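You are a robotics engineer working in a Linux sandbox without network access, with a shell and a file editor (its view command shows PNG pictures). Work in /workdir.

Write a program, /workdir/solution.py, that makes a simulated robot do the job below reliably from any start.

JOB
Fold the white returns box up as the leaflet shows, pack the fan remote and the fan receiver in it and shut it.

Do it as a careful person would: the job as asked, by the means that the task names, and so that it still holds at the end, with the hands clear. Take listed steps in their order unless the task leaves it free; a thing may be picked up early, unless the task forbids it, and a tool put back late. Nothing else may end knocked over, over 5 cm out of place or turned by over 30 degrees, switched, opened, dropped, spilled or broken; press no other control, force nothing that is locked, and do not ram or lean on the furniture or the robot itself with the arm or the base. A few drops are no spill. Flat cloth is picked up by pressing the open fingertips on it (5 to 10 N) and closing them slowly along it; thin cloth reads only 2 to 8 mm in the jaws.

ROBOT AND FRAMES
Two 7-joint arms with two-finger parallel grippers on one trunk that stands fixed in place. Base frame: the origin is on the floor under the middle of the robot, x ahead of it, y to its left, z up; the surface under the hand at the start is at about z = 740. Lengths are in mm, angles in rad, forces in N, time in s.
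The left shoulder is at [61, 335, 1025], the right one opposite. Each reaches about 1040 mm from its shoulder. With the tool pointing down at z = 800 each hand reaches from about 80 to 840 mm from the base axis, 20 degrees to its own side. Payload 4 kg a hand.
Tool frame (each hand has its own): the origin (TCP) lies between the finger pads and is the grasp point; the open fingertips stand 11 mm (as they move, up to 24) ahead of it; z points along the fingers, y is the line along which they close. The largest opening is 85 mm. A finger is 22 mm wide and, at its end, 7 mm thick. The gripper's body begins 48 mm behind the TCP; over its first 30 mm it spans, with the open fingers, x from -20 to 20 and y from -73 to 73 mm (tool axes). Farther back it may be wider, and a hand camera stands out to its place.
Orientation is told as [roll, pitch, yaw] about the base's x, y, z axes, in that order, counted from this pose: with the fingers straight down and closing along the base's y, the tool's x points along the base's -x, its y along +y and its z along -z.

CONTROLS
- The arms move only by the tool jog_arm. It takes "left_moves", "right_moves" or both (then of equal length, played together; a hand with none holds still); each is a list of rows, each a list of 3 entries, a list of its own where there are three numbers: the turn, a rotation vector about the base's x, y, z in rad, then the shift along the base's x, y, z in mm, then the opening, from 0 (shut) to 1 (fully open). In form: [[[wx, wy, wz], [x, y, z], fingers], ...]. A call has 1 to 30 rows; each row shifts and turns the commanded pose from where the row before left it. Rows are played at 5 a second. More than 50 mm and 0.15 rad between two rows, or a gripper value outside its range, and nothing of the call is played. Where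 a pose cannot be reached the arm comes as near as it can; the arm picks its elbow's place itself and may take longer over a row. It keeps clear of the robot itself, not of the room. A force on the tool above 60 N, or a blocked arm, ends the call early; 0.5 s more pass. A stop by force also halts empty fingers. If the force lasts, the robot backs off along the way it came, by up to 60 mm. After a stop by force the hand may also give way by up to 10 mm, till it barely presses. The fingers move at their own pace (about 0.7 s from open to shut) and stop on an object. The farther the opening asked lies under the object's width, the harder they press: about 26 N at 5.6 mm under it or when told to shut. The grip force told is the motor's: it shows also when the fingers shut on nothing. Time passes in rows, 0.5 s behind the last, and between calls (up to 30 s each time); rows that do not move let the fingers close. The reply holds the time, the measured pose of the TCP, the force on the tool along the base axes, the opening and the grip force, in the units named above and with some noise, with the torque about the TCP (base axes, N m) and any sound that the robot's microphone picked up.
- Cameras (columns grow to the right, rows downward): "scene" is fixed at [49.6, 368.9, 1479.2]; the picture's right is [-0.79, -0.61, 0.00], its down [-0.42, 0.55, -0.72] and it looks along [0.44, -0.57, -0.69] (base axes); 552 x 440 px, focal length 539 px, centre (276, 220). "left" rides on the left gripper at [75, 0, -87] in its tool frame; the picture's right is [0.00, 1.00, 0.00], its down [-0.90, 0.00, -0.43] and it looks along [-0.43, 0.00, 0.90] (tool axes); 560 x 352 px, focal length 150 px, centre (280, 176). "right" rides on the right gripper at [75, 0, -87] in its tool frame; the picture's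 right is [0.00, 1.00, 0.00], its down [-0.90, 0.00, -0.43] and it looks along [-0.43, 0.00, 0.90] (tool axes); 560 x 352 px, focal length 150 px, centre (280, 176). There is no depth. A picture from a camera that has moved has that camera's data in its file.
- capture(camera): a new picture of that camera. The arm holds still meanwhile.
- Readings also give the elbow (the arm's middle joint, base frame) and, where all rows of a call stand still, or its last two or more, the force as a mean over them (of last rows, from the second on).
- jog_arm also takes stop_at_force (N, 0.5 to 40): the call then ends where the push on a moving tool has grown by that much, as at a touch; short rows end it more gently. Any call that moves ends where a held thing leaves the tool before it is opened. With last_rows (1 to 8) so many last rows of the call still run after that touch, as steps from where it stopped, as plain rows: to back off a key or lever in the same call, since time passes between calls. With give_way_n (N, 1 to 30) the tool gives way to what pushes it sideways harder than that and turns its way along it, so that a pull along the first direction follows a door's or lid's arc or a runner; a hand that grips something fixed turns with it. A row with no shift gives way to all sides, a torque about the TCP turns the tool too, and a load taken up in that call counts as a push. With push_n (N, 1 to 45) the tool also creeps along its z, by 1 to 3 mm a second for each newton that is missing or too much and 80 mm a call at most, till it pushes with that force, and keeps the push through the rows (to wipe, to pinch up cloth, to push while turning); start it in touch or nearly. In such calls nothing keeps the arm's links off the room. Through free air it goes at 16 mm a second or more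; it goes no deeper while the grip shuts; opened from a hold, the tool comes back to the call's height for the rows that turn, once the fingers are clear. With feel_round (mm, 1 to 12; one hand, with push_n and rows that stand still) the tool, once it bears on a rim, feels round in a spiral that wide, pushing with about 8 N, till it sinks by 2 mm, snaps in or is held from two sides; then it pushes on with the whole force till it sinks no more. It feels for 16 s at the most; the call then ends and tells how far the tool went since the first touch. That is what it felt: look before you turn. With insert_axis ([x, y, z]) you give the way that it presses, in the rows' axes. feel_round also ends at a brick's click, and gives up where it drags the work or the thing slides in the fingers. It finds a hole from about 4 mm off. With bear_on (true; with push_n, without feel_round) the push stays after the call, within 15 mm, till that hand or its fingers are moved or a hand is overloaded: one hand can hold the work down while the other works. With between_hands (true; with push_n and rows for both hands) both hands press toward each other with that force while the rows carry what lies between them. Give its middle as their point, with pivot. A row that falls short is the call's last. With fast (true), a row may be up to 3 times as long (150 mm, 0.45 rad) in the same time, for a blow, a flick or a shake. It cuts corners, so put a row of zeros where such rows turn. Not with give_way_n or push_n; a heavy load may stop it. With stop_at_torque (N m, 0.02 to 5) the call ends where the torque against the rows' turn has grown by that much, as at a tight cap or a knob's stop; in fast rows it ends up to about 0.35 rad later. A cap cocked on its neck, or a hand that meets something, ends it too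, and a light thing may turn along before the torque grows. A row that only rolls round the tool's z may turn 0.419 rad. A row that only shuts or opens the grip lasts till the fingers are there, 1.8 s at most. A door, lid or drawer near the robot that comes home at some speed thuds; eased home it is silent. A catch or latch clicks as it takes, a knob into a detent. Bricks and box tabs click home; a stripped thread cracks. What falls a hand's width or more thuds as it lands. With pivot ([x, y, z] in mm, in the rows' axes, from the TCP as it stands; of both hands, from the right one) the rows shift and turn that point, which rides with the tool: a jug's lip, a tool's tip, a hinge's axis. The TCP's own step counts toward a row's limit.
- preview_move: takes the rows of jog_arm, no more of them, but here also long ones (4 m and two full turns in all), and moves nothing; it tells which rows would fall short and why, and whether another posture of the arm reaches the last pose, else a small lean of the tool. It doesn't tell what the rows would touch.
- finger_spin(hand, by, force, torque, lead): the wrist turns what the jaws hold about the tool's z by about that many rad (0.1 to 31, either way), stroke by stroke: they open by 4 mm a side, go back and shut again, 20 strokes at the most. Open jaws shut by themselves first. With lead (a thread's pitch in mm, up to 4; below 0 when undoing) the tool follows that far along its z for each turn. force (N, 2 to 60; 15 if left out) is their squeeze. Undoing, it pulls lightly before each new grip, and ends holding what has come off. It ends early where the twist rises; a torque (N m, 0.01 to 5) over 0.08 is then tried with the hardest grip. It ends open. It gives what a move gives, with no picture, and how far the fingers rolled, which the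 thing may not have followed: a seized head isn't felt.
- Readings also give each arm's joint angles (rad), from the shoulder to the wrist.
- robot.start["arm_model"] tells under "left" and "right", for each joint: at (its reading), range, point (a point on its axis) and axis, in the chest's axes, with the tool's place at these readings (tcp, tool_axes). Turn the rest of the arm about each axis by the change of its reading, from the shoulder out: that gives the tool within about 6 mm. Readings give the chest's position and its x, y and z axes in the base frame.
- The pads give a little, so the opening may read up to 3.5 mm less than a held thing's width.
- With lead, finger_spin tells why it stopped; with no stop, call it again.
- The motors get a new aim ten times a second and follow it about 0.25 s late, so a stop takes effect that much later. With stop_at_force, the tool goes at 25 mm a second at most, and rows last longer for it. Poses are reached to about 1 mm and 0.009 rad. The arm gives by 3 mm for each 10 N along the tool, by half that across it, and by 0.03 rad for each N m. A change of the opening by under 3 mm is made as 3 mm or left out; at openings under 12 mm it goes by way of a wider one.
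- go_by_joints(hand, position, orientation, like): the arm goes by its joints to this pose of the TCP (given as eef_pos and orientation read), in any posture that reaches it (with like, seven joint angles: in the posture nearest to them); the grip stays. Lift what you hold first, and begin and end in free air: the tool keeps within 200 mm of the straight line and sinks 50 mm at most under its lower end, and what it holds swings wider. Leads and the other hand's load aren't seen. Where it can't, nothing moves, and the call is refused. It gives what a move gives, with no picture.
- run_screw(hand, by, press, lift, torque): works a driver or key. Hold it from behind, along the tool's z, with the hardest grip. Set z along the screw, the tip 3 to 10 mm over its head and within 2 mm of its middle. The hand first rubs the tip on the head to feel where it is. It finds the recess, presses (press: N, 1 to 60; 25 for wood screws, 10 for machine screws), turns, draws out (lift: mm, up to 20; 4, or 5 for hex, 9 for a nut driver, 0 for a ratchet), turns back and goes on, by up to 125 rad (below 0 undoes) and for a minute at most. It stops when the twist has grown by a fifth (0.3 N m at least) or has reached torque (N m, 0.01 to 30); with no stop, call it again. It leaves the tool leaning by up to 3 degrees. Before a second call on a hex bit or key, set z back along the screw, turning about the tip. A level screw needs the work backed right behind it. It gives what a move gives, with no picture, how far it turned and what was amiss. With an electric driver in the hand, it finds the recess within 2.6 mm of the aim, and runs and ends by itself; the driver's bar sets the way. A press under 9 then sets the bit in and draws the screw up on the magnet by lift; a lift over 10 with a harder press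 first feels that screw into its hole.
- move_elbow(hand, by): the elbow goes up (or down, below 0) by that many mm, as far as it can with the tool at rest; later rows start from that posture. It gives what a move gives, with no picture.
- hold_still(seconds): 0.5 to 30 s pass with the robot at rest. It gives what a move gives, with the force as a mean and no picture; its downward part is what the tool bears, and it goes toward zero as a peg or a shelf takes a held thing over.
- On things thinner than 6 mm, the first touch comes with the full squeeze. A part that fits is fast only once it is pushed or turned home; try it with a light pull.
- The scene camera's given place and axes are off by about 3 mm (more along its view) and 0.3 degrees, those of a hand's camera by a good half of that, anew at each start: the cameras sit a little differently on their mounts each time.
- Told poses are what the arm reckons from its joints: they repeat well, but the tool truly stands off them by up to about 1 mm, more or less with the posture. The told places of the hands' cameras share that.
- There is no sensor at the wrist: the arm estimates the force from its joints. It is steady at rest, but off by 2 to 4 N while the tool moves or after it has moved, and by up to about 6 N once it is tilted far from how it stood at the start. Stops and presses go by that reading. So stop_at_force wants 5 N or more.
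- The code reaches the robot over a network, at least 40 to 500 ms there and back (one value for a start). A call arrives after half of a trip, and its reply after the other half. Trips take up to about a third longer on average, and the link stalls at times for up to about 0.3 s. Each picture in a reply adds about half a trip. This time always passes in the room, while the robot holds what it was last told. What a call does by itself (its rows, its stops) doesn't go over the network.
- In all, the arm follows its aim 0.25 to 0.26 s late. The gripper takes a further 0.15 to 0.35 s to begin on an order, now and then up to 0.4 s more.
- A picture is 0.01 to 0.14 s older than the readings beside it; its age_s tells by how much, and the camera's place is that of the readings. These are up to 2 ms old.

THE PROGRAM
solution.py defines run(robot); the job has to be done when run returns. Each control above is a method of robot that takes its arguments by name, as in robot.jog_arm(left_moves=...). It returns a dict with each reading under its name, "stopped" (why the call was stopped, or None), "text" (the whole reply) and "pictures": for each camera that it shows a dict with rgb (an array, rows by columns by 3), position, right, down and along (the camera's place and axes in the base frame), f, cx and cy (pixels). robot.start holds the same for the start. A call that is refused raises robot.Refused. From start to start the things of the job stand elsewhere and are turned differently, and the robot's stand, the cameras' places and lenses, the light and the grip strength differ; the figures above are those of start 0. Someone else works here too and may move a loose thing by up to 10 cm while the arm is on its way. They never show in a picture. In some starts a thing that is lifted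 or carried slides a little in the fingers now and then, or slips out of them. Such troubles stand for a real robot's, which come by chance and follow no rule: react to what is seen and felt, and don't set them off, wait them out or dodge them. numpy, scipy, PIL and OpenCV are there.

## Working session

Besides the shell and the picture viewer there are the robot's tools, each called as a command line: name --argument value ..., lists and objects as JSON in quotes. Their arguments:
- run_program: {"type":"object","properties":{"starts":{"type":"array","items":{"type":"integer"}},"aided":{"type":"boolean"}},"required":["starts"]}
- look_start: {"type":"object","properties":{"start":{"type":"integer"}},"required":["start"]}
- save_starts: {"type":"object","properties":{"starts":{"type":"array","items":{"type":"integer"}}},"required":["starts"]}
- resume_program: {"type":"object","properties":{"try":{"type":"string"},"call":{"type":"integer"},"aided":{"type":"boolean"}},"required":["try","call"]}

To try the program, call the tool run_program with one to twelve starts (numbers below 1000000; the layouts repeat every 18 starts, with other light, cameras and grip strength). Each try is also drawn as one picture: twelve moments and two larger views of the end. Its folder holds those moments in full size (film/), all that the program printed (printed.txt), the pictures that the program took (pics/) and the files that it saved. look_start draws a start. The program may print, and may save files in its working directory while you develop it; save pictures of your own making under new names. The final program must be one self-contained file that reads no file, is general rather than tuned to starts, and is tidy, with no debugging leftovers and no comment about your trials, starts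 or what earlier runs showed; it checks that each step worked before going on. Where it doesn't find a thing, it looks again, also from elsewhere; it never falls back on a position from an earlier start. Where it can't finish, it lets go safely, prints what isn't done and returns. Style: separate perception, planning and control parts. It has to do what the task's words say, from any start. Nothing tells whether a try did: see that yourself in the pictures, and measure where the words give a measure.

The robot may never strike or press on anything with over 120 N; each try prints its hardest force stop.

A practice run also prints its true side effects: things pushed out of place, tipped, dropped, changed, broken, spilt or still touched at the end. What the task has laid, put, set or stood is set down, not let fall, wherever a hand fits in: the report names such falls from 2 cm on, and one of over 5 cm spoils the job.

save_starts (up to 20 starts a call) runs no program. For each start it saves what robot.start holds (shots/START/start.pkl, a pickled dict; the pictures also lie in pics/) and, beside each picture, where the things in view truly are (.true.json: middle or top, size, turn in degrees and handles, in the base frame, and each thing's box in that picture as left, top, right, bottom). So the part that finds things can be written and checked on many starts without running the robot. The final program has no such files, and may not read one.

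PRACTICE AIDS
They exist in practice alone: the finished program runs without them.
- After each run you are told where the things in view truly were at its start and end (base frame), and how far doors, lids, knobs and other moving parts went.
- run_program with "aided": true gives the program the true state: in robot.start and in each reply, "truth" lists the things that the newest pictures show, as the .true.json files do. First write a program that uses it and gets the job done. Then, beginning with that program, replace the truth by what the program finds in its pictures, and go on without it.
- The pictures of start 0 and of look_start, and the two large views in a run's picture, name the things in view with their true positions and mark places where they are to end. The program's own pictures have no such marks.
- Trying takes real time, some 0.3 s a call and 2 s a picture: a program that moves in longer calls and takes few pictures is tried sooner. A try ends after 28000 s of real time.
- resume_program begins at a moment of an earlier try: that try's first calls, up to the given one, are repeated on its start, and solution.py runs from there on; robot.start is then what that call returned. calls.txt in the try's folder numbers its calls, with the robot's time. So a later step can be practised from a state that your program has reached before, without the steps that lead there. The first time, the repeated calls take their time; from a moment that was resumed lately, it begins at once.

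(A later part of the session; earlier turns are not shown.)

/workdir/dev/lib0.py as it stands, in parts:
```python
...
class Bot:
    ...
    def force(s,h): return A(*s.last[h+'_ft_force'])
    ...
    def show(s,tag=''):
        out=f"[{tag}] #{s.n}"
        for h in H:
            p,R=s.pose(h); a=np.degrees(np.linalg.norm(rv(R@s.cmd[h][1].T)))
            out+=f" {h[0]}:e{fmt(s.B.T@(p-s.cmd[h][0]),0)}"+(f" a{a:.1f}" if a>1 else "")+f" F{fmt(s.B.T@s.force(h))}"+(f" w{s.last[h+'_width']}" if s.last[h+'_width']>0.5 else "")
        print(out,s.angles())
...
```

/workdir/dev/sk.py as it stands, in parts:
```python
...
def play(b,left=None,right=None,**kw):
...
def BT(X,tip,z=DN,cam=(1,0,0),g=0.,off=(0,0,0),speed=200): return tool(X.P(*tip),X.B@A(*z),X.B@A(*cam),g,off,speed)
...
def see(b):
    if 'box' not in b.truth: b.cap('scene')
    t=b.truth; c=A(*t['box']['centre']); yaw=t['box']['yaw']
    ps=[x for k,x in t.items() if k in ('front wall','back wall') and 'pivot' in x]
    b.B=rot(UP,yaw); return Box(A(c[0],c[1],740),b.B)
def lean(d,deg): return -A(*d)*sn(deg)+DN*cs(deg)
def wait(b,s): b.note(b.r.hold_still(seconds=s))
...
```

resume_program --try "runs/024_start16" --call 58 --aided true

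```text
start 16: the program ran to its end; ended at 173 s after 11 calls; force stops 0; side effects: returns box is still touched; picture: runs/026_start16/film.png
truly, at the start (base frame, mm): white returns box middle [421.0, -76.0, 741.0], turned 164.0 degrees; fan remote middle [515.0, 131.0, 748.0], turned -104.0 degrees; white returns box inside top [421.0, -77.0, 743.0], turned 164.0 degrees; fan receiver middle [423.0, 253.0, 749.0], turned 15.0 degrees; white returns box left side middle [530.0, -108.0, 741.0], turned to -0.0 degrees (shut 90.0, open 0.0); white returns box back wall middle [392.0, -175.0, 741.0], turned to -0.0 degrees (shut 90.0, open 0.0); white returns box front wall middle [450.0, 23.0, 741.0], turned to -0.0 degrees (shut 90.0, open 0.0); white returns box left back ear middle [501.0, -206.0, 741.0], turned to 0.0 degrees (shut 90.0, open 0.0); white returns box left front ear middle [559.0, -9.0, 741.0], turned to -0.0 degrees (shut 90.0, open 0.0); white returns box wall top middle [459.0, 52.0, 741.0], turned to -0.0 degrees (shut 90.0, open 0.0); white returns box right side middle [313.0, -44.0, 741.0], turned to -0.0 degrees (shut 90.0, open 0.0); white returns box inner wall middle [467.0, 80.0, 741.0], turned to -0.0 degrees (shut 90.0, open 0.0); white returns box right back ear middle [284.0, -142.0, 741.0], turned to 0.0 degrees (shut 90.0, open 0.0); white returns box right front ear middle [342.0, 54.0, 741.0], turned to -0.0 degrees (shut 90.0, open 0.0); white returns box lid middle [365.0, -269.0, 741.0], turned to -0.0 degrees (shut 90.0, open 0.0); white returns box left lid wing middle [462.0, -301.0, 741.0], turned to 0.0 degrees (shut 90.0, open 0.0)
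truly, at the end (base frame, mm): white returns box middle [447.0, -25.0, 741.0], turned 179.0 degrees; fan remote middle [571.0, 290.0, 748.0], turned -90.0 degrees; white returns box inside top [447.0, -27.0, 743.0], turned 179.0 degrees; fan receiver middle [420.0, 290.0, 749.0], turned 90.0 degrees; white returns box inner wall middle [449.0, 59.0, 798.0], turned to 71.3 degrees (shut 90.0, open 0.0); white returns box back wall middle [445.0, -129.0, 742.0], turned to 0.2 degrees (shut 90.0, open 0.0); white returns box right back ear middle [385.0, -97.0, 771.0], turned to 89.2 degrees (shut 90.0, open 0.0); white returns box left back ear middle [506.0, -101.0, 771.0], turned to 88.5 degrees (shut 90.0, open 0.0); white returns box wall top middle [450.0, 84.0, 787.0], turned to 39.3 degrees (shut 90.0, open 0.0); white returns box front wall middle [450.0, 68.0, 763.0], turned to 52.0 degrees (shut 90.0, open 0.0); white returns box left front ear middle [510.0, 48.0, 771.0], turned to 87.6 degrees (shut 90.0, open 0.0); white returns box right front ear middle [389.0, 50.0, 771.0], turned to 87.7 degrees (shut 90.0, open 0.0); white returns box right side middle [358.0, -23.0, 768.0], turned to 83.0 degrees (shut 90.0, open 0.0); white returns box left side middle [537.0, -28.0, 768.0], turned to 82.9 degrees (shut 90.0, open 0.0); white returns box lid middle [442.0, -227.0, 742.0], turned to -0.3 degrees (shut 90.0, open 0.0); white returns box left lid wing middle [545.0, -232.0, 742.0], turned to 0.0 degrees (shut 90.0, open 0.0)
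truly, parts that move: white returns box left side turns from 90 (shut) to 0 (open) degrees: -0 at the start, -0 to 88.3 on the way, 82.9 at the end; white returns box back wall turns from 90 (shut) to 0 (open) degrees: -0 at the start, -0 to 0.2 on the way, 0.2 at the end; white returns box front wall turns from 90 (shut) to 0 (open) degrees: -0 at the start, -0 to 90.5 on the way, 52 at the end; white returns box left back ear turns from 90 (shut) to 0 (open) degrees: 0 at the start, 0 to 88.5 on the way, 88.5 at the end; white returns box left front ear turns from 90 (shut) to 0 (open) degrees: -0 at the start, -0 to 90 on the way, 87.6 at the end; white returns box wall top turns from 90 (shut) to 0 (open) degrees: -0 at the start, -0 to 70.1 on the way, 39.3 at the end; white returns box right side turns from 90 (shut) to 0 (open) degrees: -0 at the start, -0 to 88.3 on the way, 83 at the end; white returns box inner wall turns from 90 (shut) to 0 (open) degrees: -0 at the start, -0 to 122.1 on the way, 71.3 at the end
[0] #0 l:e(0 0 0) F(-1.1 2.8 3.3) w9.6 r:e(0 0 0) F(4.1 3.4 29.8) FW=90.5 IW=121.8 LBE=88.5 LFE=90.0 LS=87.5 RBE=89.3 RS=87.5 WT=57.1
[tilt] #1 l:e(1 2 -0) F(0.4 2.9 1.1) w13.7 r:e(-0 -0 0) F(3.8 3.1 29.6) WT=50.5
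[down20] #2 l:e(-0 1 1) F(-1.1 3.8 3.5) w13.2 r:e(-0 -0 0) F(3.8 3.0 29.7) WT=51.5
[down14] #3 l:e(-1 1 1) F(0.4 3.2 3.4) w13.2 r:e(-0 -0 0) F(3.7 3.0 29.7) WT=53.1
[down8] #4 l:e(-1 1 5) F(1.6 2.4 12.4) w13.2 r:e(-0 -0 0) F(3.6 2.9 29.4) IW=120.6 WT=54.7
[down2] #5 l:e(-1 1 9) F(2.2 0.9 21.4) w13.2 r:e(-0 -0 0) F(3.3 2.8 29.3) IW=112.9 WT=62.5
[down-4] #6 l:e(-0 1 14) a1.0 F(4.3 -1.3 34.3) w13.7 r:e(-0 -0 0) F(3.2 2.7 28.8) FW=89.9 IW=105.8 LS=88.3 RS=88.3 WT=69.6
[down-10] #7 l:e(-0 1 20) a1.3 F(6.5 -2.7 45.8) w13.7 r:e(-0 -0 0) F(3.0 2.7 28.8) 
[shut] #9 l:e(-0 1 20) a1.5 F(5.5 -2.7 45.7) w11.5 r:e(-0 -0 0) F(3.4 3.3 29.8) IW=107.4
[wait] #10 l:e(-1 0 20) a1.5 F(5.2 -3.5 48.0) w11.2 r:e(-0 -0 0) F(3.5 3.3 29.9) IW=108.3
[released] #11 l:e(1 -1 -1) F(1.4 -0.9 1.9) w30.4 r:e(-0 -1 -0) F(2.9 2.1 30.1) FW=52.0 IW=71.3 LFE=87.6 LS=82.9 RS=83.0 WT=39.3
```

```bash
cd /workdir; ls; ls runs | tail -20
```

```text
dev
geo.py
geo2.py
mont.py
pics
runs
shots
solution.py
start0
top.py
tr.py
v
008_start13
009_start16
010_start16
011_start16
012_start16
012_start7
013_start16
014_start16
015_start16
016_start16
017_start16
018_start16
019_start16
020_start16
021_start16
022_start16
023_start16
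024_start16
025_start16
026_start16
```

```bash
cd /workdir; cat dev/lib0.py; cat dev/sk.py; cat dev/e10.py
```

```text
import numpy as np, pickle
from scipy.spatial.transform import Rotation as Rot
from PIL import Image
R0=np.diag([-1.,1.,-1.])
H=('left','right')
def A(*x): return np.array(x,float)
def unit(v): v=np.asarray(v,float); return v/np.linalg.norm(v)
def rodr(a,t):
    K=np.array([[0,-a[2],a[1]],[a[2],0,-a[0]],[-a[1],a[0],0]]); return np.eye(3)+np.sin(t)*K+(1-np.cos(t))*K@K
def rot(axis,deg): return rodr(unit(axis),np.radians(deg))
def rv(R): return Rot.from_matrix(R).as_rotvec()
def cs(d): return np.cos(np.radians(d))
def sn(d): return np.sin(np.radians(d))
def fmt(v,n=1): return '('+' '.join(f'{x:.{n}f}' for x in v)+')'
class Kin:
    def __init__(s,start,h):
        m=start['arm_model'][h]; c=np.array(start['chest position']); C=np.array(start['chest axes']).T
        s.at=np.array(m['at']); s.lo,s.hi=np.array(m['range']).T
        s.pt=np.array(m['point'])@C.T+c; s.ax=np.array(m['axis'])@C.T; s.ax/=np.linalg.norm(s.ax,axis=1)[:,None]
        s.tcp=C@m['tcp']+c; s.R=C@np.array(m['tool_axes']).T
    def fk(s,q):
        R=np.eye(3); t=np.zeros(3); P=[];X=[]
        for i in range(7):
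            P.append(R@s.pt[i]+t); X.append(R@s.ax[i])
            Q=rodr(s.ax[i],q[i]-s.at[i]); t=t+R@(s.pt[i]-Q@s.pt[i]); R=R@Q
        return R@s.tcp+t,R@s.R,np.array(P),np.array(X)
    def ik(s,p,R,q3=0.):
        """elbow-up posture with the third joint at q3"""
        w=p-R[:,2]*309.5-s.pt[1]; q=A(np.arctan2(w[1],w[0])*s.ax[0][2],0.5,q3,1.5,0,1.1,0)
        _,Q,_,X=s.fk(q); q[6]=np.arctan2(X[6]@np.cross(Q[:,0],R[:,0]),Q[:,0]@R[:,0])
        free=[0,1,3,4,5,6]
        for _ in range(40):
            t,Q,P,X=s.fk(q); e=np.r_[(p-t)/300,rv(R@Q.T)]
            if np.abs(e).max()<1e-4: break
            J=np.vstack([np.cross(X,t-P).T/300,X.T])[:,free]
            d=J.T@np.linalg.solve(J@J.T+1e-3*np.eye(6),e); q[free]+=d*min(1,0.5/np.abs(d).max())
        q=(q+np.pi)%(2*np.pi)-np.pi
        return q,(min((q-s.lo).min(),(s.hi-q).min()) if np.abs(e).max()<1e-2 else -9)
class Bot:
    def __init__(s,robot):
        s.r=robot; s.cmd={}; s.g={}; s.truth={}; s.B=np.eye(3); s.n=-1; s.old={}
        s.note(robot.start)
        if 'time' not in robot.start: s.note(robot.hold_still(seconds=0.5))
        m=robot.start if 'arm_model' in robot.start and 'time' in robot.start else MODEL
        s.kin={h:Kin(m,h) for h in H}
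        for h in H: s.sync(h); s.g[h]=min(1,s.last[h+'_width']/85)
    def note(s,rep):
        s.n+=1
        if 'time' in rep: s.last=rep
        for x in rep.get('truth') or []: s.truth[x['name'].replace('white returns box','').strip() or 'box']=x
        for l in rep['text'].split('\n'):
            if any(k in l.lower() for k in ('sound','click','heard','short','thud','crack')): print('  >',l[:200])
        return rep
    def pose(s,h): return A(*s.last[h+'_eef_pos']), Rot.from_euler('xyz',s.last[h+'_orientation']).as_matrix()@R0
    def q(s,h): return A(*s.last[h+'_joint angles'])
    def sync(s,h): s.cmd[h]=s.pose(h)
    def force(s,h): return A(*s.last[h+'_ft_force'])
    def angles(s): return ' '.join(f"{''.join(w[0] for w in k.split()).upper() if k not in ('lid',) else 'LID'}={t['now']:.1f}" for k,t in sorted(s.truth.items()) if 'now' in t and abs(t['now']-s.old.get(k,0))>0.5 and not s.old.update({k:t['now']}))
    def turnpath(s,h,pose):
        p,R,g=pose; p0,Q=s.cmd[h]; q,m=s.kin[h].ik(p,R); q0=s.q(h)
        if m<0.05: print('IK margin',h,m,fmt(q,2))
        ax=np.cross(Q[:,2],R[:,2]); sw=ax/max(1e-9,np.linalg.norm(ax))*np.arccos(np.clip(Q[:,2]@R[:,2],-1,1))
        D=(Rot.from_rotvec(sw).as_matrix()@Q).T@R; tw=np.arctan2(D[1,0],D[0,0])
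        k=s.kin[h]; want=(q[6]-q0[6])*np.sign(k.ax[6]@k.R[:,2]); tw+=2*np.pi*np.round((want-tw)/(2*np.pi))
        return [(p0+(p-p0)*t,Rot.from_rotvec(sw*t).as_matrix()@Q@rodr(A(0,0,1),tw*t),g) for t in np.linspace(0,1,5)[1:]]
    def travel(s,**to): return s.go(**{h:s.turnpath(h,p) for h,p in to.items()},astep=0.145)
    def go(s,left=None,right=None,step=40,astep=0.13,**kw):
        W={h:w for h,w in (('left',left),('right',right)) if w is not None}
        W={h:([w] if isinstance(w,tuple) else w) for h,w in W.items()}
        rows={h:[] for h in W}; cur={h:s.cmd[h]+(s.g[h],) for h in W}; ends={h:[] for h in W}
        for i in range(max(map(len,W.values()))):
            n=1; seg={}
            for h in W:
                p,R,g=W[h][min(i,len(W[h])-1)]
                p=cur[h][0] if p is None else p; R=cur[h][1] if R is None else R; g=cur[h][2] if g is None else g
                w=rv(R@cur[h][1].T); d=p-cur[h][0]
                n=max(n,int(np.ceil(np.linalg.norm(d)/step)),int(np.ceil(np.linalg.norm(w)/astep))); seg[h]=(w,d,g,cur[h]); cur[h]=(p,R,g)
            for h in W:
                w,d,g,c=seg[h]
                for k in range(1,n+1):
                    rows[h].append([(w/n).tolist(),(d/n).tolist(),float(g)])
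                    ends[h].append((c[0]+d*k/n,Rot.from_rotvec(w*k/n).as_matrix()@c[1],g))
        N=len(next(iter(rows.values())))
        for a in range(0,N,30):
            rep=s.note(s.r.jog_arm(**{h+'_moves':rows[h][a:a+30] for h in W},**kw))
            for h in W:
                e=ends[h][min(a+29,N-1)]; s.cmd[h]=e[:2]; s.g[h]=e[2]
            if rep['stopped']:
                print('STOP',rep['stopped'])
                for h in W: s.sync(h)
                break
        for h in W:
            p,R=s.pose(h)
            if np.linalg.norm(rv(R@s.cmd[h][1].T))>0.09 or np.linalg.norm(p-s.cmd[h][0])>30: s.show('OFF'); print(fmt(s.q(h),2),rep['text'][-500:]); raise SystemExit
        return rep
    def show(s,tag=''):
        out=f"[{tag}] #{s.n}"
        for h in H:
            p,R=s.pose(h); a=np.degrees(np.linalg.norm(rv(R@s.cmd[h][1].T)))
            out+=f" {h[0]}:e{fmt(s.B.T@(p-s.cmd[h][0]),0)}"+(f" a{a:.1f}" if a>1 else "")+f" F{fmt(s.B.T@s.force(h))}"+(f" w{s.last[h+'_width']}" if s.last[h+'_width']>0.5 else "")
        print(out,s.angles())
    def cap(s,c): return s.note(s.r.capture(camera=c))['pictures'][c]
def boxframe(b):
    t=b.truth['box']; B=rot([0,0,1],t['yaw']); b.B=B; return A(t['centre'][0],t['centre'][1],740.),B
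def tipz(g): return 11+np.sqrt(57.5**2-(g*85/2-5.7)**2)-44
class Box:
    def __init__(s,o,B): s.o=o; s.B=B
    def P(s,u,v,z): return s.o+s.B@A(u,v,z)
    def T(s,tip,z=(0,0,-1),cam=(1,0,0),g=0.,off=(0,0,0)):
        """tool pose: point off (tool axes, from the middle of the fingertips) at tip; z along fingers, cam = tool x"""
        z=unit(z); x=A(*cam); x=unit(x-z*(z@x)); R=s.B@np.column_stack([x,np.cross(z,x),z])
        return (s.P(*tip)-R@(A(*off)+A(0,0,tipz(g))),R,g)
MODEL= {'arm_model': {'left': {'at': [0.10297, 0.59079, -0.5791, 1.26711, 0.31765, 1.37061, 2.47872], 'range': [[-3.05433, 3.05433], [-2.19911, 2.19911], [-3.05433, 3.05433], [0.03491, 2.53073], [-3.05433, 3.05433], [-2.04204, 2.04204], [-3.05433, 3.05433]], 'point': [[60.0, 330.0, -128.4], [60.6, 335.3, 0.0], [177.8, 329.6, 174.7], [290.9, 312.6, 351.4], [448.4, 181.5, 312.3], [530.0, 117.3, 291.5], [530.4, 117.1, 124.1]], 'axis': [[0.0, 0.0, -1.0], [0.1028, 0.9947, 0.0], [0.5541, -0.0573, 0.8305], [0.5381, 0.7858, -0.3049], [0.7718, -0.6048, -0.1965], [0.617, 0.7869, 0.0015], [0.0029, -0.0003, -1.0]], 'slides': [False, False, False, False, False, False, False], 'tcp': [530.8, 117.1, -18.0], 'tool_axes': [[-1.0, 0.0021, -0.0029], [0.0021, 1.0, -0.0003], [0.0029, -0.0003, -1.0]]}, 'right': {'at': [-0.70215, 0.57055, -1.32436, 1.58668, 0.55781, 1.42471, 2.47069], 'range': [[-3.05433, 3.05433], [-2.19911, 2.19911], [-3.05433, 3.05433], [0.03491, 2.53073], [-3.05433, 3.05433], [-2.04204, 2.04204], [-3.05433, 3.05433]], 'point': [[60.0, -330.0, -128.4], [56.5, -334.1, 0.0], [139.1, -412.4, 177.1], [222.9, -481.2, 357.5], [381.8, -348.8, 330.6], [463.9, -283.8, 315.2], [463.9, -283.6, 147.8]], 'axis': [[0.0, 0.0, 1.0], [0.6459, 0.7634, 0.0], [-0.4123, 0.3488, -0.8416], [-0.4655, 0.7134, 0.5237], [-0.7765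, -0.6132, 0.145], [-0.6197, 0.7848, 0.0], [-0.0005, -0.0004, 1.0]], 'slides': [False, False, False, False, False, False, False], 'tcp': [464.0, -283.5, 5.7], 'tool_axes': [[-1.0, 0.0026, -0.0005], [0.0026, 1.0, 0.0004], [0.0005, 0.0004, -1.0]]}}, 'chest position': [-0.1, -0.0, 1024.7], 'chest axes': [[1.0, -0.0004, 0.0], [0.0004, 1.0, 0.0], [0.0, 0.0, 1.0]]}
UP=A(0,0,1); DN=A(0,0,-1)
OUT={'left':A(0,-1,0),'right':A(0,1,0)}; CX=(-1,0,0)
def play(b,left=None,right=None,**kw):
    Wp={h:w for h,w in (('left',left),('right',right)) if w is not None}
    Wp={h:([w] if isinstance(w,tuple) else w) for h,w in Wp.items()}
    out={h:[] for h in Wp}; cur={h:b.cmd[h]+(b.g[h],) for h in Wp}
    for i in range(max(map(len,Wp.values()))):
        n=1; seg={}
        for h in Wp:
            w=Wp[h][min(i,len(Wp[h])-1)]; sp=w[3] if len(w)>3 else 200
            r=rv(w[1]@cur[h][1].T); d=w[0]-cur[h][0]
            n=max(n,int(np.ceil(np.linalg.norm(d)*5/sp-1e-6)),int(np.ceil(np.linalg.norm(r)/0.145))); seg[h]=(r,d,cur[h],w[2]); cur[h]=w[:3]
        for h,(r,d,c,g) in seg.items():
            out[h]+=[(c[0]+d*k/n,Rot.from_rotvec(r*k/n).as_matrix()@c[1],g) for k in range(1,n+1)]
    return b.go(step=49.9,astep=0.1499,**out,**kw)
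def tool(tip,z=DN,cam=(1,0,0),g=0.,off=(0,0,0),speed=200):
    z=unit(z); x=A(*cam); x=unit(x-z*(z@x)); R=np.column_stack([x,np.cross(z,x),z])
    return (A(*tip)-R@(A(*off)+A(0,0,tipz(g))),R,g,speed)
def BT(X,tip,z=DN,cam=(1,0,0),g=0.,off=(0,0,0),speed=200): return tool(X.P(*tip),X.B@A(*z),X.B@A(*cam),g,off,speed)
def up(pose,dz,speed=200): return (pose[0]+UP*dz,pose[1],pose[2],speed)
def rise(b,h,z,speed=200):
    p,R=b.cmd[h]; return (A(p[0],p[1],max(p[2],740+z)),R,b.g[h],speed)
def see(b):
    if 'box' not in b.truth: b.cap('scene')
    t=b.truth; c=A(*t['box']['centre']); yaw=t['box']['yaw']
    ps=[x for k,x in t.items() if k in ('front wall','back wall') and 'pivot' in x]
    b.B=rot(UP,yaw); return Box(A(c[0],c[1],740),b.B)
def lean(d,deg): return -A(*d)*sn(deg)+DN*cs(deg)
def wait(b,s): b.note(b.r.hold_still(seconds=s))
def hover(b,**to):
    """go to a free-air pose and take the measured pose as the commanded one"""
    play(b,**{h:(b.turnpath(h,p[0][:3])+list(p[1:]) if isinstance(p,list) else b.turnpath(h,p[:3])) for h,p in to.items()})
    for h in to: b.sync(h)
def move_item(b,h,c,yaw,width,to,toyaw):
    best=max((b.kin[h].ik(*tool((c[0],c[1],745),cam=(cs(a),sn(a),0),g=.8)[:2])[1].clip(-9,.4)+b.kin[h].ik(*tool((to[0],to[1],745),cam=(cs(e),sn(e),0),g=.8)[:2])[1].clip(-9,.4)-abs((a-e+180)%360-180)/900,a,e) for a in (yaw,yaw+180) for e in (toyaw,toyaw+180))
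    _,a,e=best; g=(width-8)/85; go=(width+24)/85
    at=tool((c[0],c[1],745),cam=(cs(a),sn(a),0),g=g); end=tool((to[0],to[1],745),cam=(cs(e),sn(e),0),g=g)
    G=lambda p,g:(p[0],p[1],g,p[3])
    play(b,**{h:b.turnpath(h,G(up(at,60),go)[:3])+[G(up(at,0,120),go),at,at,at]}); b.show('grip')
    play(b,**{h:[up(at,25,80)]})
    play(b,**{h:b.turnpath(h,up(end,25)[:3])+[up(end,0,60),G(end,go),G(end,go),G(up(end,120),go)]})
def drag(b,X,Y):
    pts={'left':(0,-100),'right':(0,170)}
    def pose(F,h,z,speed=200): return BT(F,pts[h]+(z,),lean(OUT[h],10),CX,speed=speed)
    hover(b,**{h:[pose(X,h,120),pose(X,h,20)] for h in H})
    r=rv(Y.B@X.B.T); c0=X.P(0,50,0); c1=Y.P(0,50,0); Fs=[]
    for t in np.linspace(0,1,7)[1:]:
        B=Rot.from_rotvec(r*t).as_matrix()@X.B; Fs.append(Box(c0+(c1-c0)*t-B@A(0,50,0),B))
    play(b,**{h:[pose(X,h,-2,50)]+[pose(F,h,-2,100) for F in Fs]+[pose(Y,h,-2)] for h in H}); b.show('dragged')
    play(b,**{h:[pose(Y,h,20,80),pose(Y,h,100)] for h in H})
def hold_pose(X,h,u,v,z,speed=200,tilt=25): return BT(X,(u,v,z),lean(OUT[h],tilt),CX,speed=speed)
def hold(b,h,X,u,v,depth=20,**k):
    hover(b,**{h:[hold_pose(X,h,u,v,90,**k),hold_pose(X,h,u,v,18,**k)]})
    play(b,**{h:hold_pose(X,h,u,v,7-depth,50,**k)}); b.show('hold')
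def unhold(b,h,z=120):
    p,R=b.cmd[h]; play(b,**{h:[(p+UP*30,R,b.g[h],80),(p+UP*z,R,b.g[h],200)]}); b.sync(h)
OTHER={'left':'right','right':'left'}
def shifted(b,X,h,ref):
    d=(b.pose(h)[0]-ref)*A(1.15,1.15,0); return Box(X.o+d,X.B)
def brace(b,h,d):
    p,R=b.cmd[h]; return (p+d,R,b.g[h],200)
def side_fold(b,h,X,su,hinge,v,L,amax,secs,pre=13):
    k=OTHER[h]; ref=b.pose(k)[0]; out=X.B@A(su,0,0)
    F=lambda s,z,speed: BT(X,(su*(hinge+s),v,z),lean((su,0,0),4),OUT[h],g=1.,off=(0,su*42.5*OUT[h][1],0),speed=speed)
    hover(b,**{h:[F(L+7,80,200),F(L+7,10,200)]})
    k0=brace(b,k,0); k1=brace(b,k,out*5)
    play(b,**{h:[F(L+6,-1,40),F(L-pre,-1,30)]+[F((L-pre)*cs(a),(L-pre)*sn(a),16) for a in (10,22,35,48)],k:[k0,k1]}); b.show('pried')
    play(b,**{h:[F(L+5,22,60),F(L+5,2,80)],k:[k0]}); X=shifted(b,X,k,ref); b.show('gap '+fmt(X.o-b.truth['box']['centre']))
    r=L-11
    arc=lambda a,speed: F(r*cs(a)+1.5*sn(a),1.5+r*sn(a)-1.5*cs(a),speed)
    p=[F(r,2,40)]+[arc(a,35) for a in (15,30,45)]+[arc(a,60) for a in np.linspace(62,amax,6)]
    play(b,**{h:p}); b.show('folded')
    if secs: wait(b,secs)
    play(b,**{h:[arc(a,90) for a in np.linspace(amax,90,4)[1:]]+[F(30,r,90),F(30,80,200)]}); b.show('released')
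def ear_fold(b,h,X,su,sv,amax=178,r=44,secs=0):
    hinge=A(su*89,sv*73.2,0)
    def F(a,z=13,speed=110):
        d=A(-su*sn(a),sv*cs(a),0); m=A(-su*cs(a),-sv*sn(a),0)
        t=8*np.clip(1-a/120,0,1)
        return BT(X,hinge+d*r-m*(1.5+11*abs(m[0])+10*abs(m[1]))+UP*z,A(-su*sn(t),-sv*0.27,-1),CX,speed=speed)
    play(b,**{h:b.turnpath(h,F(-35,85)[:3])+[F(-35,speed=200)]+[F(a) for a in np.linspace(0,amax,9)]+[F(amax)]}); b.show('ear')
    if secs: wait(b,secs)
    play(b,**{h:[F(a) for a in np.linspace(amax,60,6)[1:]]+[F(60,85,200)]}); b.show('released')
def nudge(b,h,X,su,v):
    F=lambda u,z,speed: BT(X,(su*u,v,z),lean(OUT[h],15),CX,off=(11*su,0,0),speed=speed)
    play(b,**{h:b.turnpath(h,F(122,85,200)[:3])+[F(122,36,200),F(84,36,70)]}); b.show('nudge')
    play(b,**{h:[F(110,36,100),F(110,85,200)]}); b.show('released')
def front_up(b,X,pre=12):
    h,k='left','right'; ref=b.pose(k)[0]; w=50
    O=lambda v,z,speed,t=5: BT(X,(0,v,z),lean((0,-1,0),t),CX,g=w/85,off=(0,-w/2,0),speed=speed)
    arc=lambda r,a,speed,**kw: O(-76.5-r*cs(a),r*sn(a),speed,**kw)
    hover(b,left=[O(-197,80,200),O(-197,10,200)])
    k0=brace(b,k,0); k1=brace(b,k,X.B@A(0,-4,0)); r=56-pre
    play(b,left=[O(-196,-1,40),O(-189+pre,-1,30)],right=[k0,k1]); b.show('pre')
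    play(b,left=[O(-133-r*cs(a),r*sn(a),16) for a in (10,22)]); b.show('pried')
    play(b,left=[O(-133-r*cs(a),r*sn(a),20) for a in (35,48,60)]); b.show('pried')
    play(b,left=[arc(87,a,60,t=t) for a,t in ((38,12),(52,20),(68,25),(85,25))],right=k0); b.show('up')
    top=lambda a,speed=60: O(-73+35*sn(a),56+35*cs(a),speed,25)
    play(b,left=[top(a) for a in (20,45)]); b.show('45')
    play(b,left=[top(a) for a in (70,95,120)]); b.show('120')
    play(b,left=[top(a,90) for a in (90,60,30)]+[O(-130,105,120,25),O(-175,105,200,25)]); b.show('released')
def roll_over(b,X):
    O=lambda v,z,speed,t,w: BT(X,(0,v,z),lean((0,-1,0),t),CX,g=w/85,off=(0,-w/2,0),speed=speed)
    hover(b,left=[O(-195,80,200,35,60),O(-195,34,200,35,60)])
    for p in (O(-140,34,80,35,60),O(-105,34,60,35,60),O(-78,32,60,35,60),O(-78,28,60,24,52),O(-78,23,60,12,43),O(-78,18,60,0,34),O(-78,16,20,0,24),O(-78,14,20,0,16),O(-78,14,20,0,8)):
        play(b,left=p); b.show('roll')
    wait(b,1); b.show('wait')
    play(b,left=[O(-90,14,30,0,34),O(-90,100,100,0,34)]); b.show('released')
def T(b,t0): print('t',b.last['time'],round(time.time()-t0),b.truth['box']['centre'],b.truth['box']['yaw'],b.truth['box'].get('tilt'))
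import time
def run(robot):
    b=Bot(robot); X=see(b); t0=time.time(); b.show('0')
    P=lambda z,w,speed=20,t=42: BT(X,(-25,-73.2,z),lean((1,0,0),t),CX,g=w/85,speed=speed)
    play(b,left=[BT(X,(0,-73.2,20),DN,CX,g=13/85),P(28,13)]); b.show('tilt')
    for z in (20,14,8,2,-4,-10):
        r=play(b,left=P(z,13)); b.show(f'down{z}')
        if b.force('left')[2]>38: break
    b.cap('left')
    play(b,left=[P(z,0)]*3); b.show('shut')
    wait(b,1); b.show('wait')
    play(b,left=[P(24,0),P(24,30),P(24,30),P(24,30),P(90,30,100)]); b.show('released')
```

```bash
cd /workdir; ls v start0/pics runs/026_start16 runs/026_start16/pics runs/026_start16/film; cat runs/026_start16/printed.txt; cat runs/024_start16/calls.txt | tail -30; cat shots/16/*.true.json 2>/dev/null | head -5; ls shots/16
```

```text
runs/026_start16:
calls.txt
film
film.png
pics
printed.txt
solution.py

runs/026_start16/film:
00_157s.png
01_157s.png
02_157s.png
03_165s.png
04_165s.png
05_165s.png
06_165s.png
07_165s.png
08_165s.png
09_173s.png
10_173s.png
11_173s.png

runs/026_start16/pics:
093_left.json
093_left.png

start0/pics:
000_left.json
000_left.png
000_right.json
000_right.png
000_scene.json
000_scene.png

v:
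leaf0.png
m.png
rect.png
scenes0.png
scenes1.png
[0] #0 l:e(0 0 0) F(-1.1 2.8 3.3) w9.6 r:e(0 0 0) F(4.1 3.4 29.8) FW=90.5 IW=121.8 LBE=88.5 LFE=90.0 LS=87.5 RBE=89.3 RS=87.5 WT=57.1
[tilt] #1 l:e(1 2 -0) F(0.4 2.9 1.1) w13.7 r:e(-0 -0 0) F(3.8 3.1 29.6) WT=50.5
[down20] #2 l:e(-0 1 1) F(-1.1 3.8 3.5) w13.2 r:e(-0 -0 0) F(3.8 3.0 29.7) WT=51.5
[down14] #3 l:e(-1 1 1) F(0.4 3.2 3.4) w13.2 r:e(-0 -0 0) F(3.7 3.0 29.7) WT=53.1
[down8] #4 l:e(-1 1 5) F(1.6 2.4 12.4) w13.2 r:e(-0 -0 0) F(3.6 2.9 29.4) IW=120.6 WT=54.7
[down2] #5 l:e(-1 1 9) F(2.2 0.9 21.4) w13.2 r:e(-0 -0 0) F(3.3 2.8 29.3) IW=112.9 WT=62.5
[down-4] #6 l:e(-0 1 14) a1.0 F(4.3 -1.3 34.3) w13.7 r:e(-0 -0 0) F(3.2 2.7 28.8) FW=89.9 IW=105.8 LS=88.3 RS=88.3 WT=69.6
[down-10] #7 l:e(-0 1 20) a1.3 F(6.5 -2.7 45.8) w13.7 r:e(-0 -0 0) F(3.0 2.7 28.8) 
[shut] #9 l:e(-0 1 20) a1.5 F(5.5 -2.7 45.7) w11.5 r:e(-0 -0 0) F(3.4 3.3 29.8) IW=107.4
[wait] #10 l:e(-1 0 20) a1.5 F(5.2 -3.5 48.0) w11.2 r:e(-0 -0 0) F(3.5 3.3 29.9) IW=108.3
[released] #11 l:e(1 -1 -1) F(1.4 -0.9 1.9) w30.4 r:e(-0 -1 -0) F(2.9 2.1 30.1) FW=52.0 IW=71.3 LFE=87.6 LS=82.9 RS=83.0 WT=39.3
31 105.0 s jog_arm
32 109.0 s jog_arm
33 111.9 s jog_arm
34 114.3 s jog_arm
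35 115.7 s jog_arm
36 120.5 s jog_arm
37 122.6 s jog_arm
38 125.0 s jog_arm
39 126.4 s jog_arm
40 129.1 s jog_arm
41 130.9 s jog_arm
42 132.7 s jog_arm
43 135.1 s jog_arm
44 137.5 s jog_arm
45 138.8 s jog_arm
46 140.6 s jog_arm
47 143.6 s jog_arm
48 145.4 s jog_arm
49 146.8 s jog_arm
50 147.9 s jog_arm
51 149.1 s jog_arm
52 150.6 s jog_arm
53 152.1 s jog_arm
54 153.1 s jog_arm
55 154.6 s jog_arm
56 155.6 s jog_arm
57 156.5 s jog_arm
58 158.1 s hold_still
59 159.9 s jog_arm
60 160.0 s capture
pics
start.pkl
```

View /workdir/start0/pics/000_scene.png

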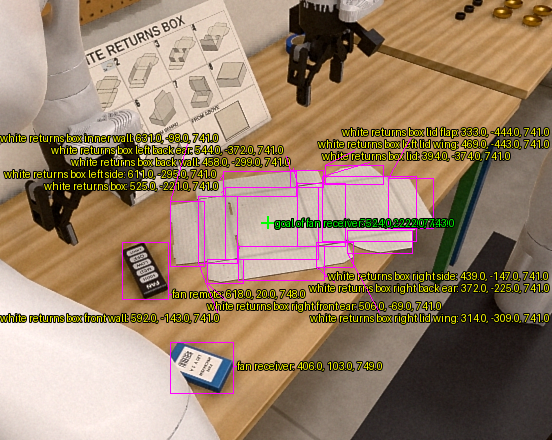

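View /workdir/v/leaf0.png

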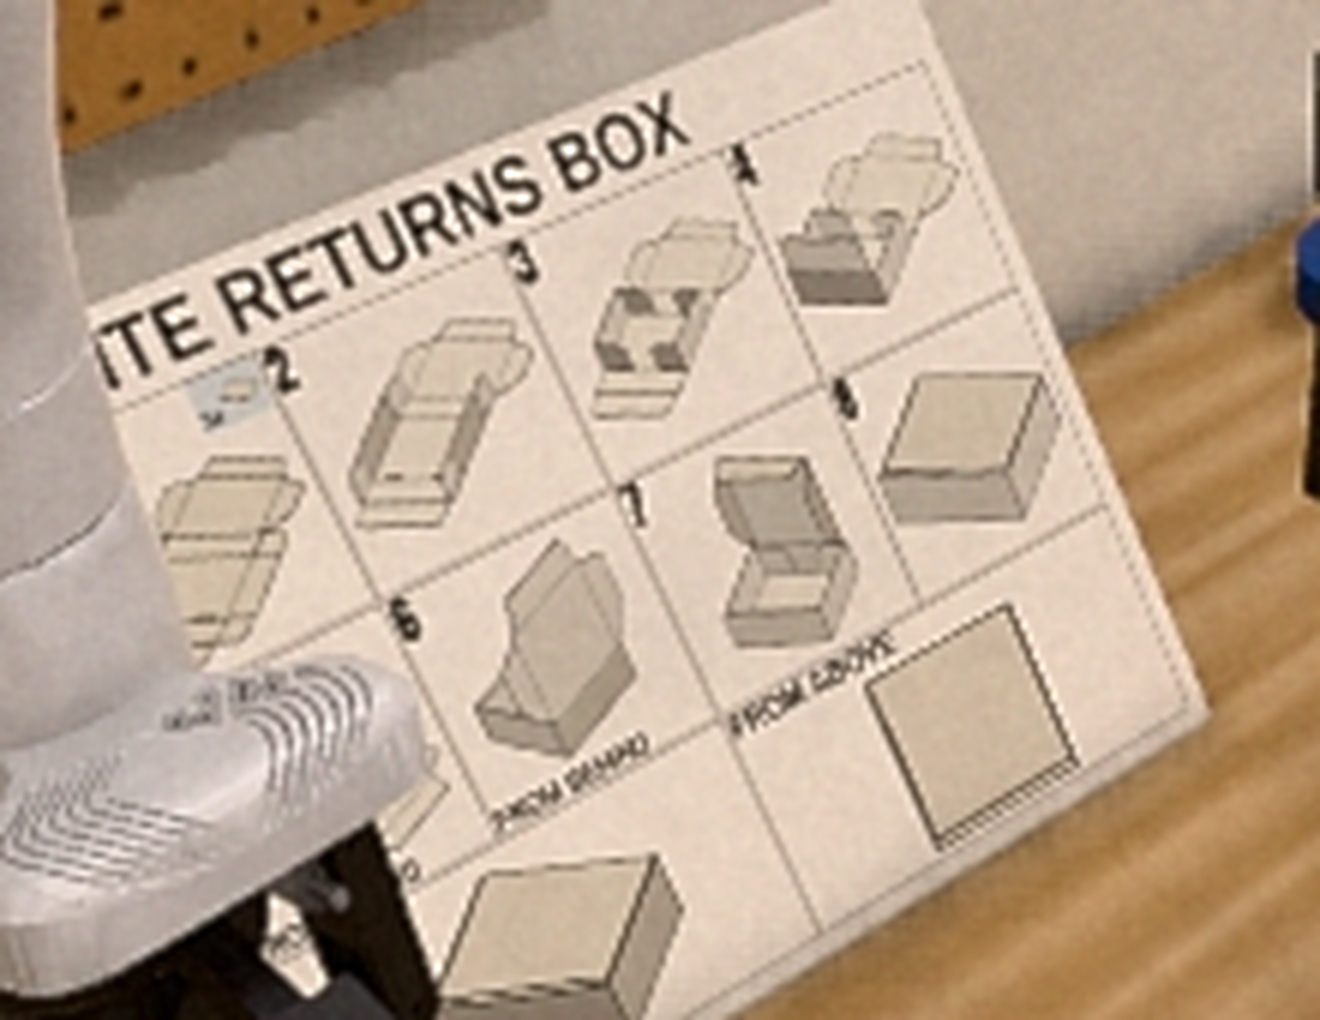

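View /workdir/runs/026_start16/pics/093_left.png

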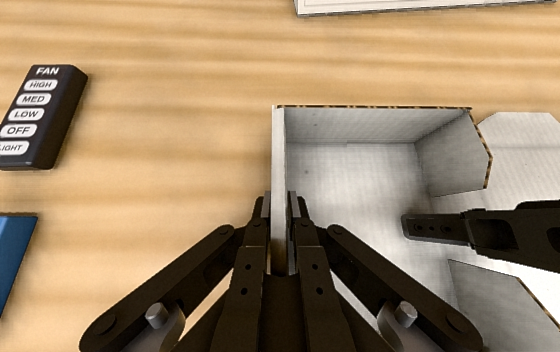

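```bash
cd /workdir; ls shots/16/pics; python3 -c "
import json
t=json.load(open('shots/16/pics/000_scene.true.json'))
print(json.dumps(t)[:6000])"
```

```text
000_left.json
000_left.png
000_left.true.json
000_right.json
000_right.png
000_right.true.json
000_scene.json
000_scene.png
000_scene.true.json
{"time_s": 0.0, "things": [{"name": "white returns box", "centre": [421.0, -76.0, 741.0], "size": [173.0, 153.0, 3.0], "yaw": 164.0, "tilt": 0, "foot_top_z": [740.0, 743.0], "box": [229, 204, 317, 289]}, {"name": "fan remote", "centre": [515.0, 131.0, 748.0], "size": [45.0, 120.0, 17.0], "yaw": -104.0, "tilt": 0, "foot_top_z": [740.0, 757.0], "box": [166, 252, 205, 301]}, {"name": "white returns box inside", "top": [421.0, -77.0, 743.0], "size": [146.0, 116.0], "yaw": 164.0}, {"name": "fan receiver", "centre": [423.0, 253.0, 749.0], "size": [50.0, 95.0, 18.0], "yaw": 15.0, "tilt": 0, "foot_top_z": [740.0, 758.0], "box": [153, 316, 194, 363]}, {"name": "white returns box left side", "centre": [530.0, -108.0, 741.0], "moves": "turns", "axis": [-0.28, -0.96, 0.0], "pivot": [504.0, -100.0, 741.0], "now": -0.0, "shut_open": [90.0, 0.0], "box": [221, 188, 281, 230]}, {"name": "white returns box back wall", "centre": [392.0, -175.0, 741.0], "moves": "turns", "axis": [-0.96, 0.28, 0.0], "pivot": [400.0, -149.0, 741.0], "now": -0.0, "shut_open": [90.0, 0.0], "box": [282, 194, 335, 259]}, {"name": "white returns box front wall", "centre": [450.0, 23.0, 741.0], "moves": "turns", "axis": [0.96, -0.28, 0.0], "pivot": [443.0, -2.0, 741.0], "now": -0.0, "shut_open": [90.0, 0.0], "box": [210, 231, 263, 300]}, {"name": "white returns box left back ear", "centre": [501.0, -206.0, 741.0], "handles": [[484.0, -225.0, 741.0]], "moves": "turns", "axis": [-0.96, 0.28, 0.0], "pivot": [510.0, -178.0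, 741.0], "now": 0.0, "shut_open": [90.0, 0.0], "box": [271, 182, 300, 203]}, {"name": "white returns box left front ear", "centre": [559.0, -9.0, 741.0], "handles": [[555.0, 15.0, 741.0]], "moves": "turns", "axis": [0.96, -0.28, 0.0], "pivot": [551.0, -38.0, 741.0], "now": -0.0, "shut_open": [90.0, 0.0], "box": [202, 214, 230, 240]}, {"name": "white returns box wall top", "centre": [459.0, 52.0, 741.0], "moves": "turns", "axis": [0.96, -0.28, 0.0], "pivot": [458.0, 48.0, 741.0], "now": -0.0, "shut_open": [90.0, 0.0], "box": [209, 242, 242, 299]}, {"name": "white returns box right side", "centre": [313.0, -44.0, 741.0], "moves": "turns", "axis": [0.28, 0.96, 0.0], "pivot": [338.0, -51.0, 741.0], "now": -0.0, "shut_open": [90.0, 0.0], "box": [264, 260, 327, 307]}, {"name": "white returns box inner wall", "centre": [467.0, 80.0, 741.0], "handles": [[472.0, 98.0, 741.0]], "moves": "turns", "axis": [0.96, -0.28, 0.0], "pivot": [460.0, 55.0, 741.0], "now": -0.0, "shut_open": [90.0, 0.0], "box": [191, 243, 241, 309]}, {"name": "white returns box right back ear", "centre": [284.0, -142.0, 741.0], "handles": [[282.0, -165.0, 741.0]], "moves": "turns", "axis": [-0.96, 0.28, 0.0], "pivot": [292.0, -114.0, 741.0], "now": 0.0, "shut_open": [90.0, 0.0], "box": [317, 250, 345, 277]}, {"name": "white returns box right front ear", "centre": [342.0, 54.0, 741.0], "handles": [[352.0, 75.0, 741.0]], "moves": "turns", "axis": [0.96, -0.28, 0.0], "pivot": [333.0, 26.0, 741.0], "now": -0.0, "shut_open": [90.0, 0.0], "box": [243, 289, 274, 315]}, {"name": "white returns box lid", "centre": [365.0, -269.0, 741.0], "moves": "turns", "axis": [-0.96, 0.28, 0.0], "pivot": [385.0, -200.0, 741.0], "now": -0.0, "shut_open": [90.0, 0.0], "box": [301, 171, 382, 247]}, {"name": "white returns box left lid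 wing", "centre": [462.0, -301.0, 741.0], "handles": [[474.0, -318.0, 741.0]], "moves": "turns", "axis": [-0.28, -0.96, 0.0], "pivot": [443.0, -292.0, 741.0], "now": 0.0, "shut_open": [90.0, 0.0], "box": [302, 162, 345, 194]}]}
```

```bash
cd /workdir; cat > dev/e11.py <<'EOF'
def run(robot):
    b=Bot(robot); X=see(b); t0=time.time(); b.show('0')
    P=lambda z,w,speed=20,t=42: BT(X,(-25,-73.2,z),lean((1,0,0),t),CX,g=w/85,speed=speed)
    play(b,left=[BT(X,(0,-73.2,20),DN,CX,g=15/85),P(24,15)]); b.show('tilt')
    play(b,left=[P(24,10)]*5); b.show('w10')
    for z in (14,8,2,-4,-10,-14):
        r=play(b,left=P(z,10)); b.show(f'down{z}')
        if b.force('left')[2]>45: break
    wait(b,2); b.show('wait')
    play(b,left=[P(24,10),P(24,30),P(24,30),P(24,30),P(90,30,100)]); b.show('released')
EOF
cat dev/lib0.py dev/sk.py dev/e11.py > solution.py
```

```text
(no output)
```

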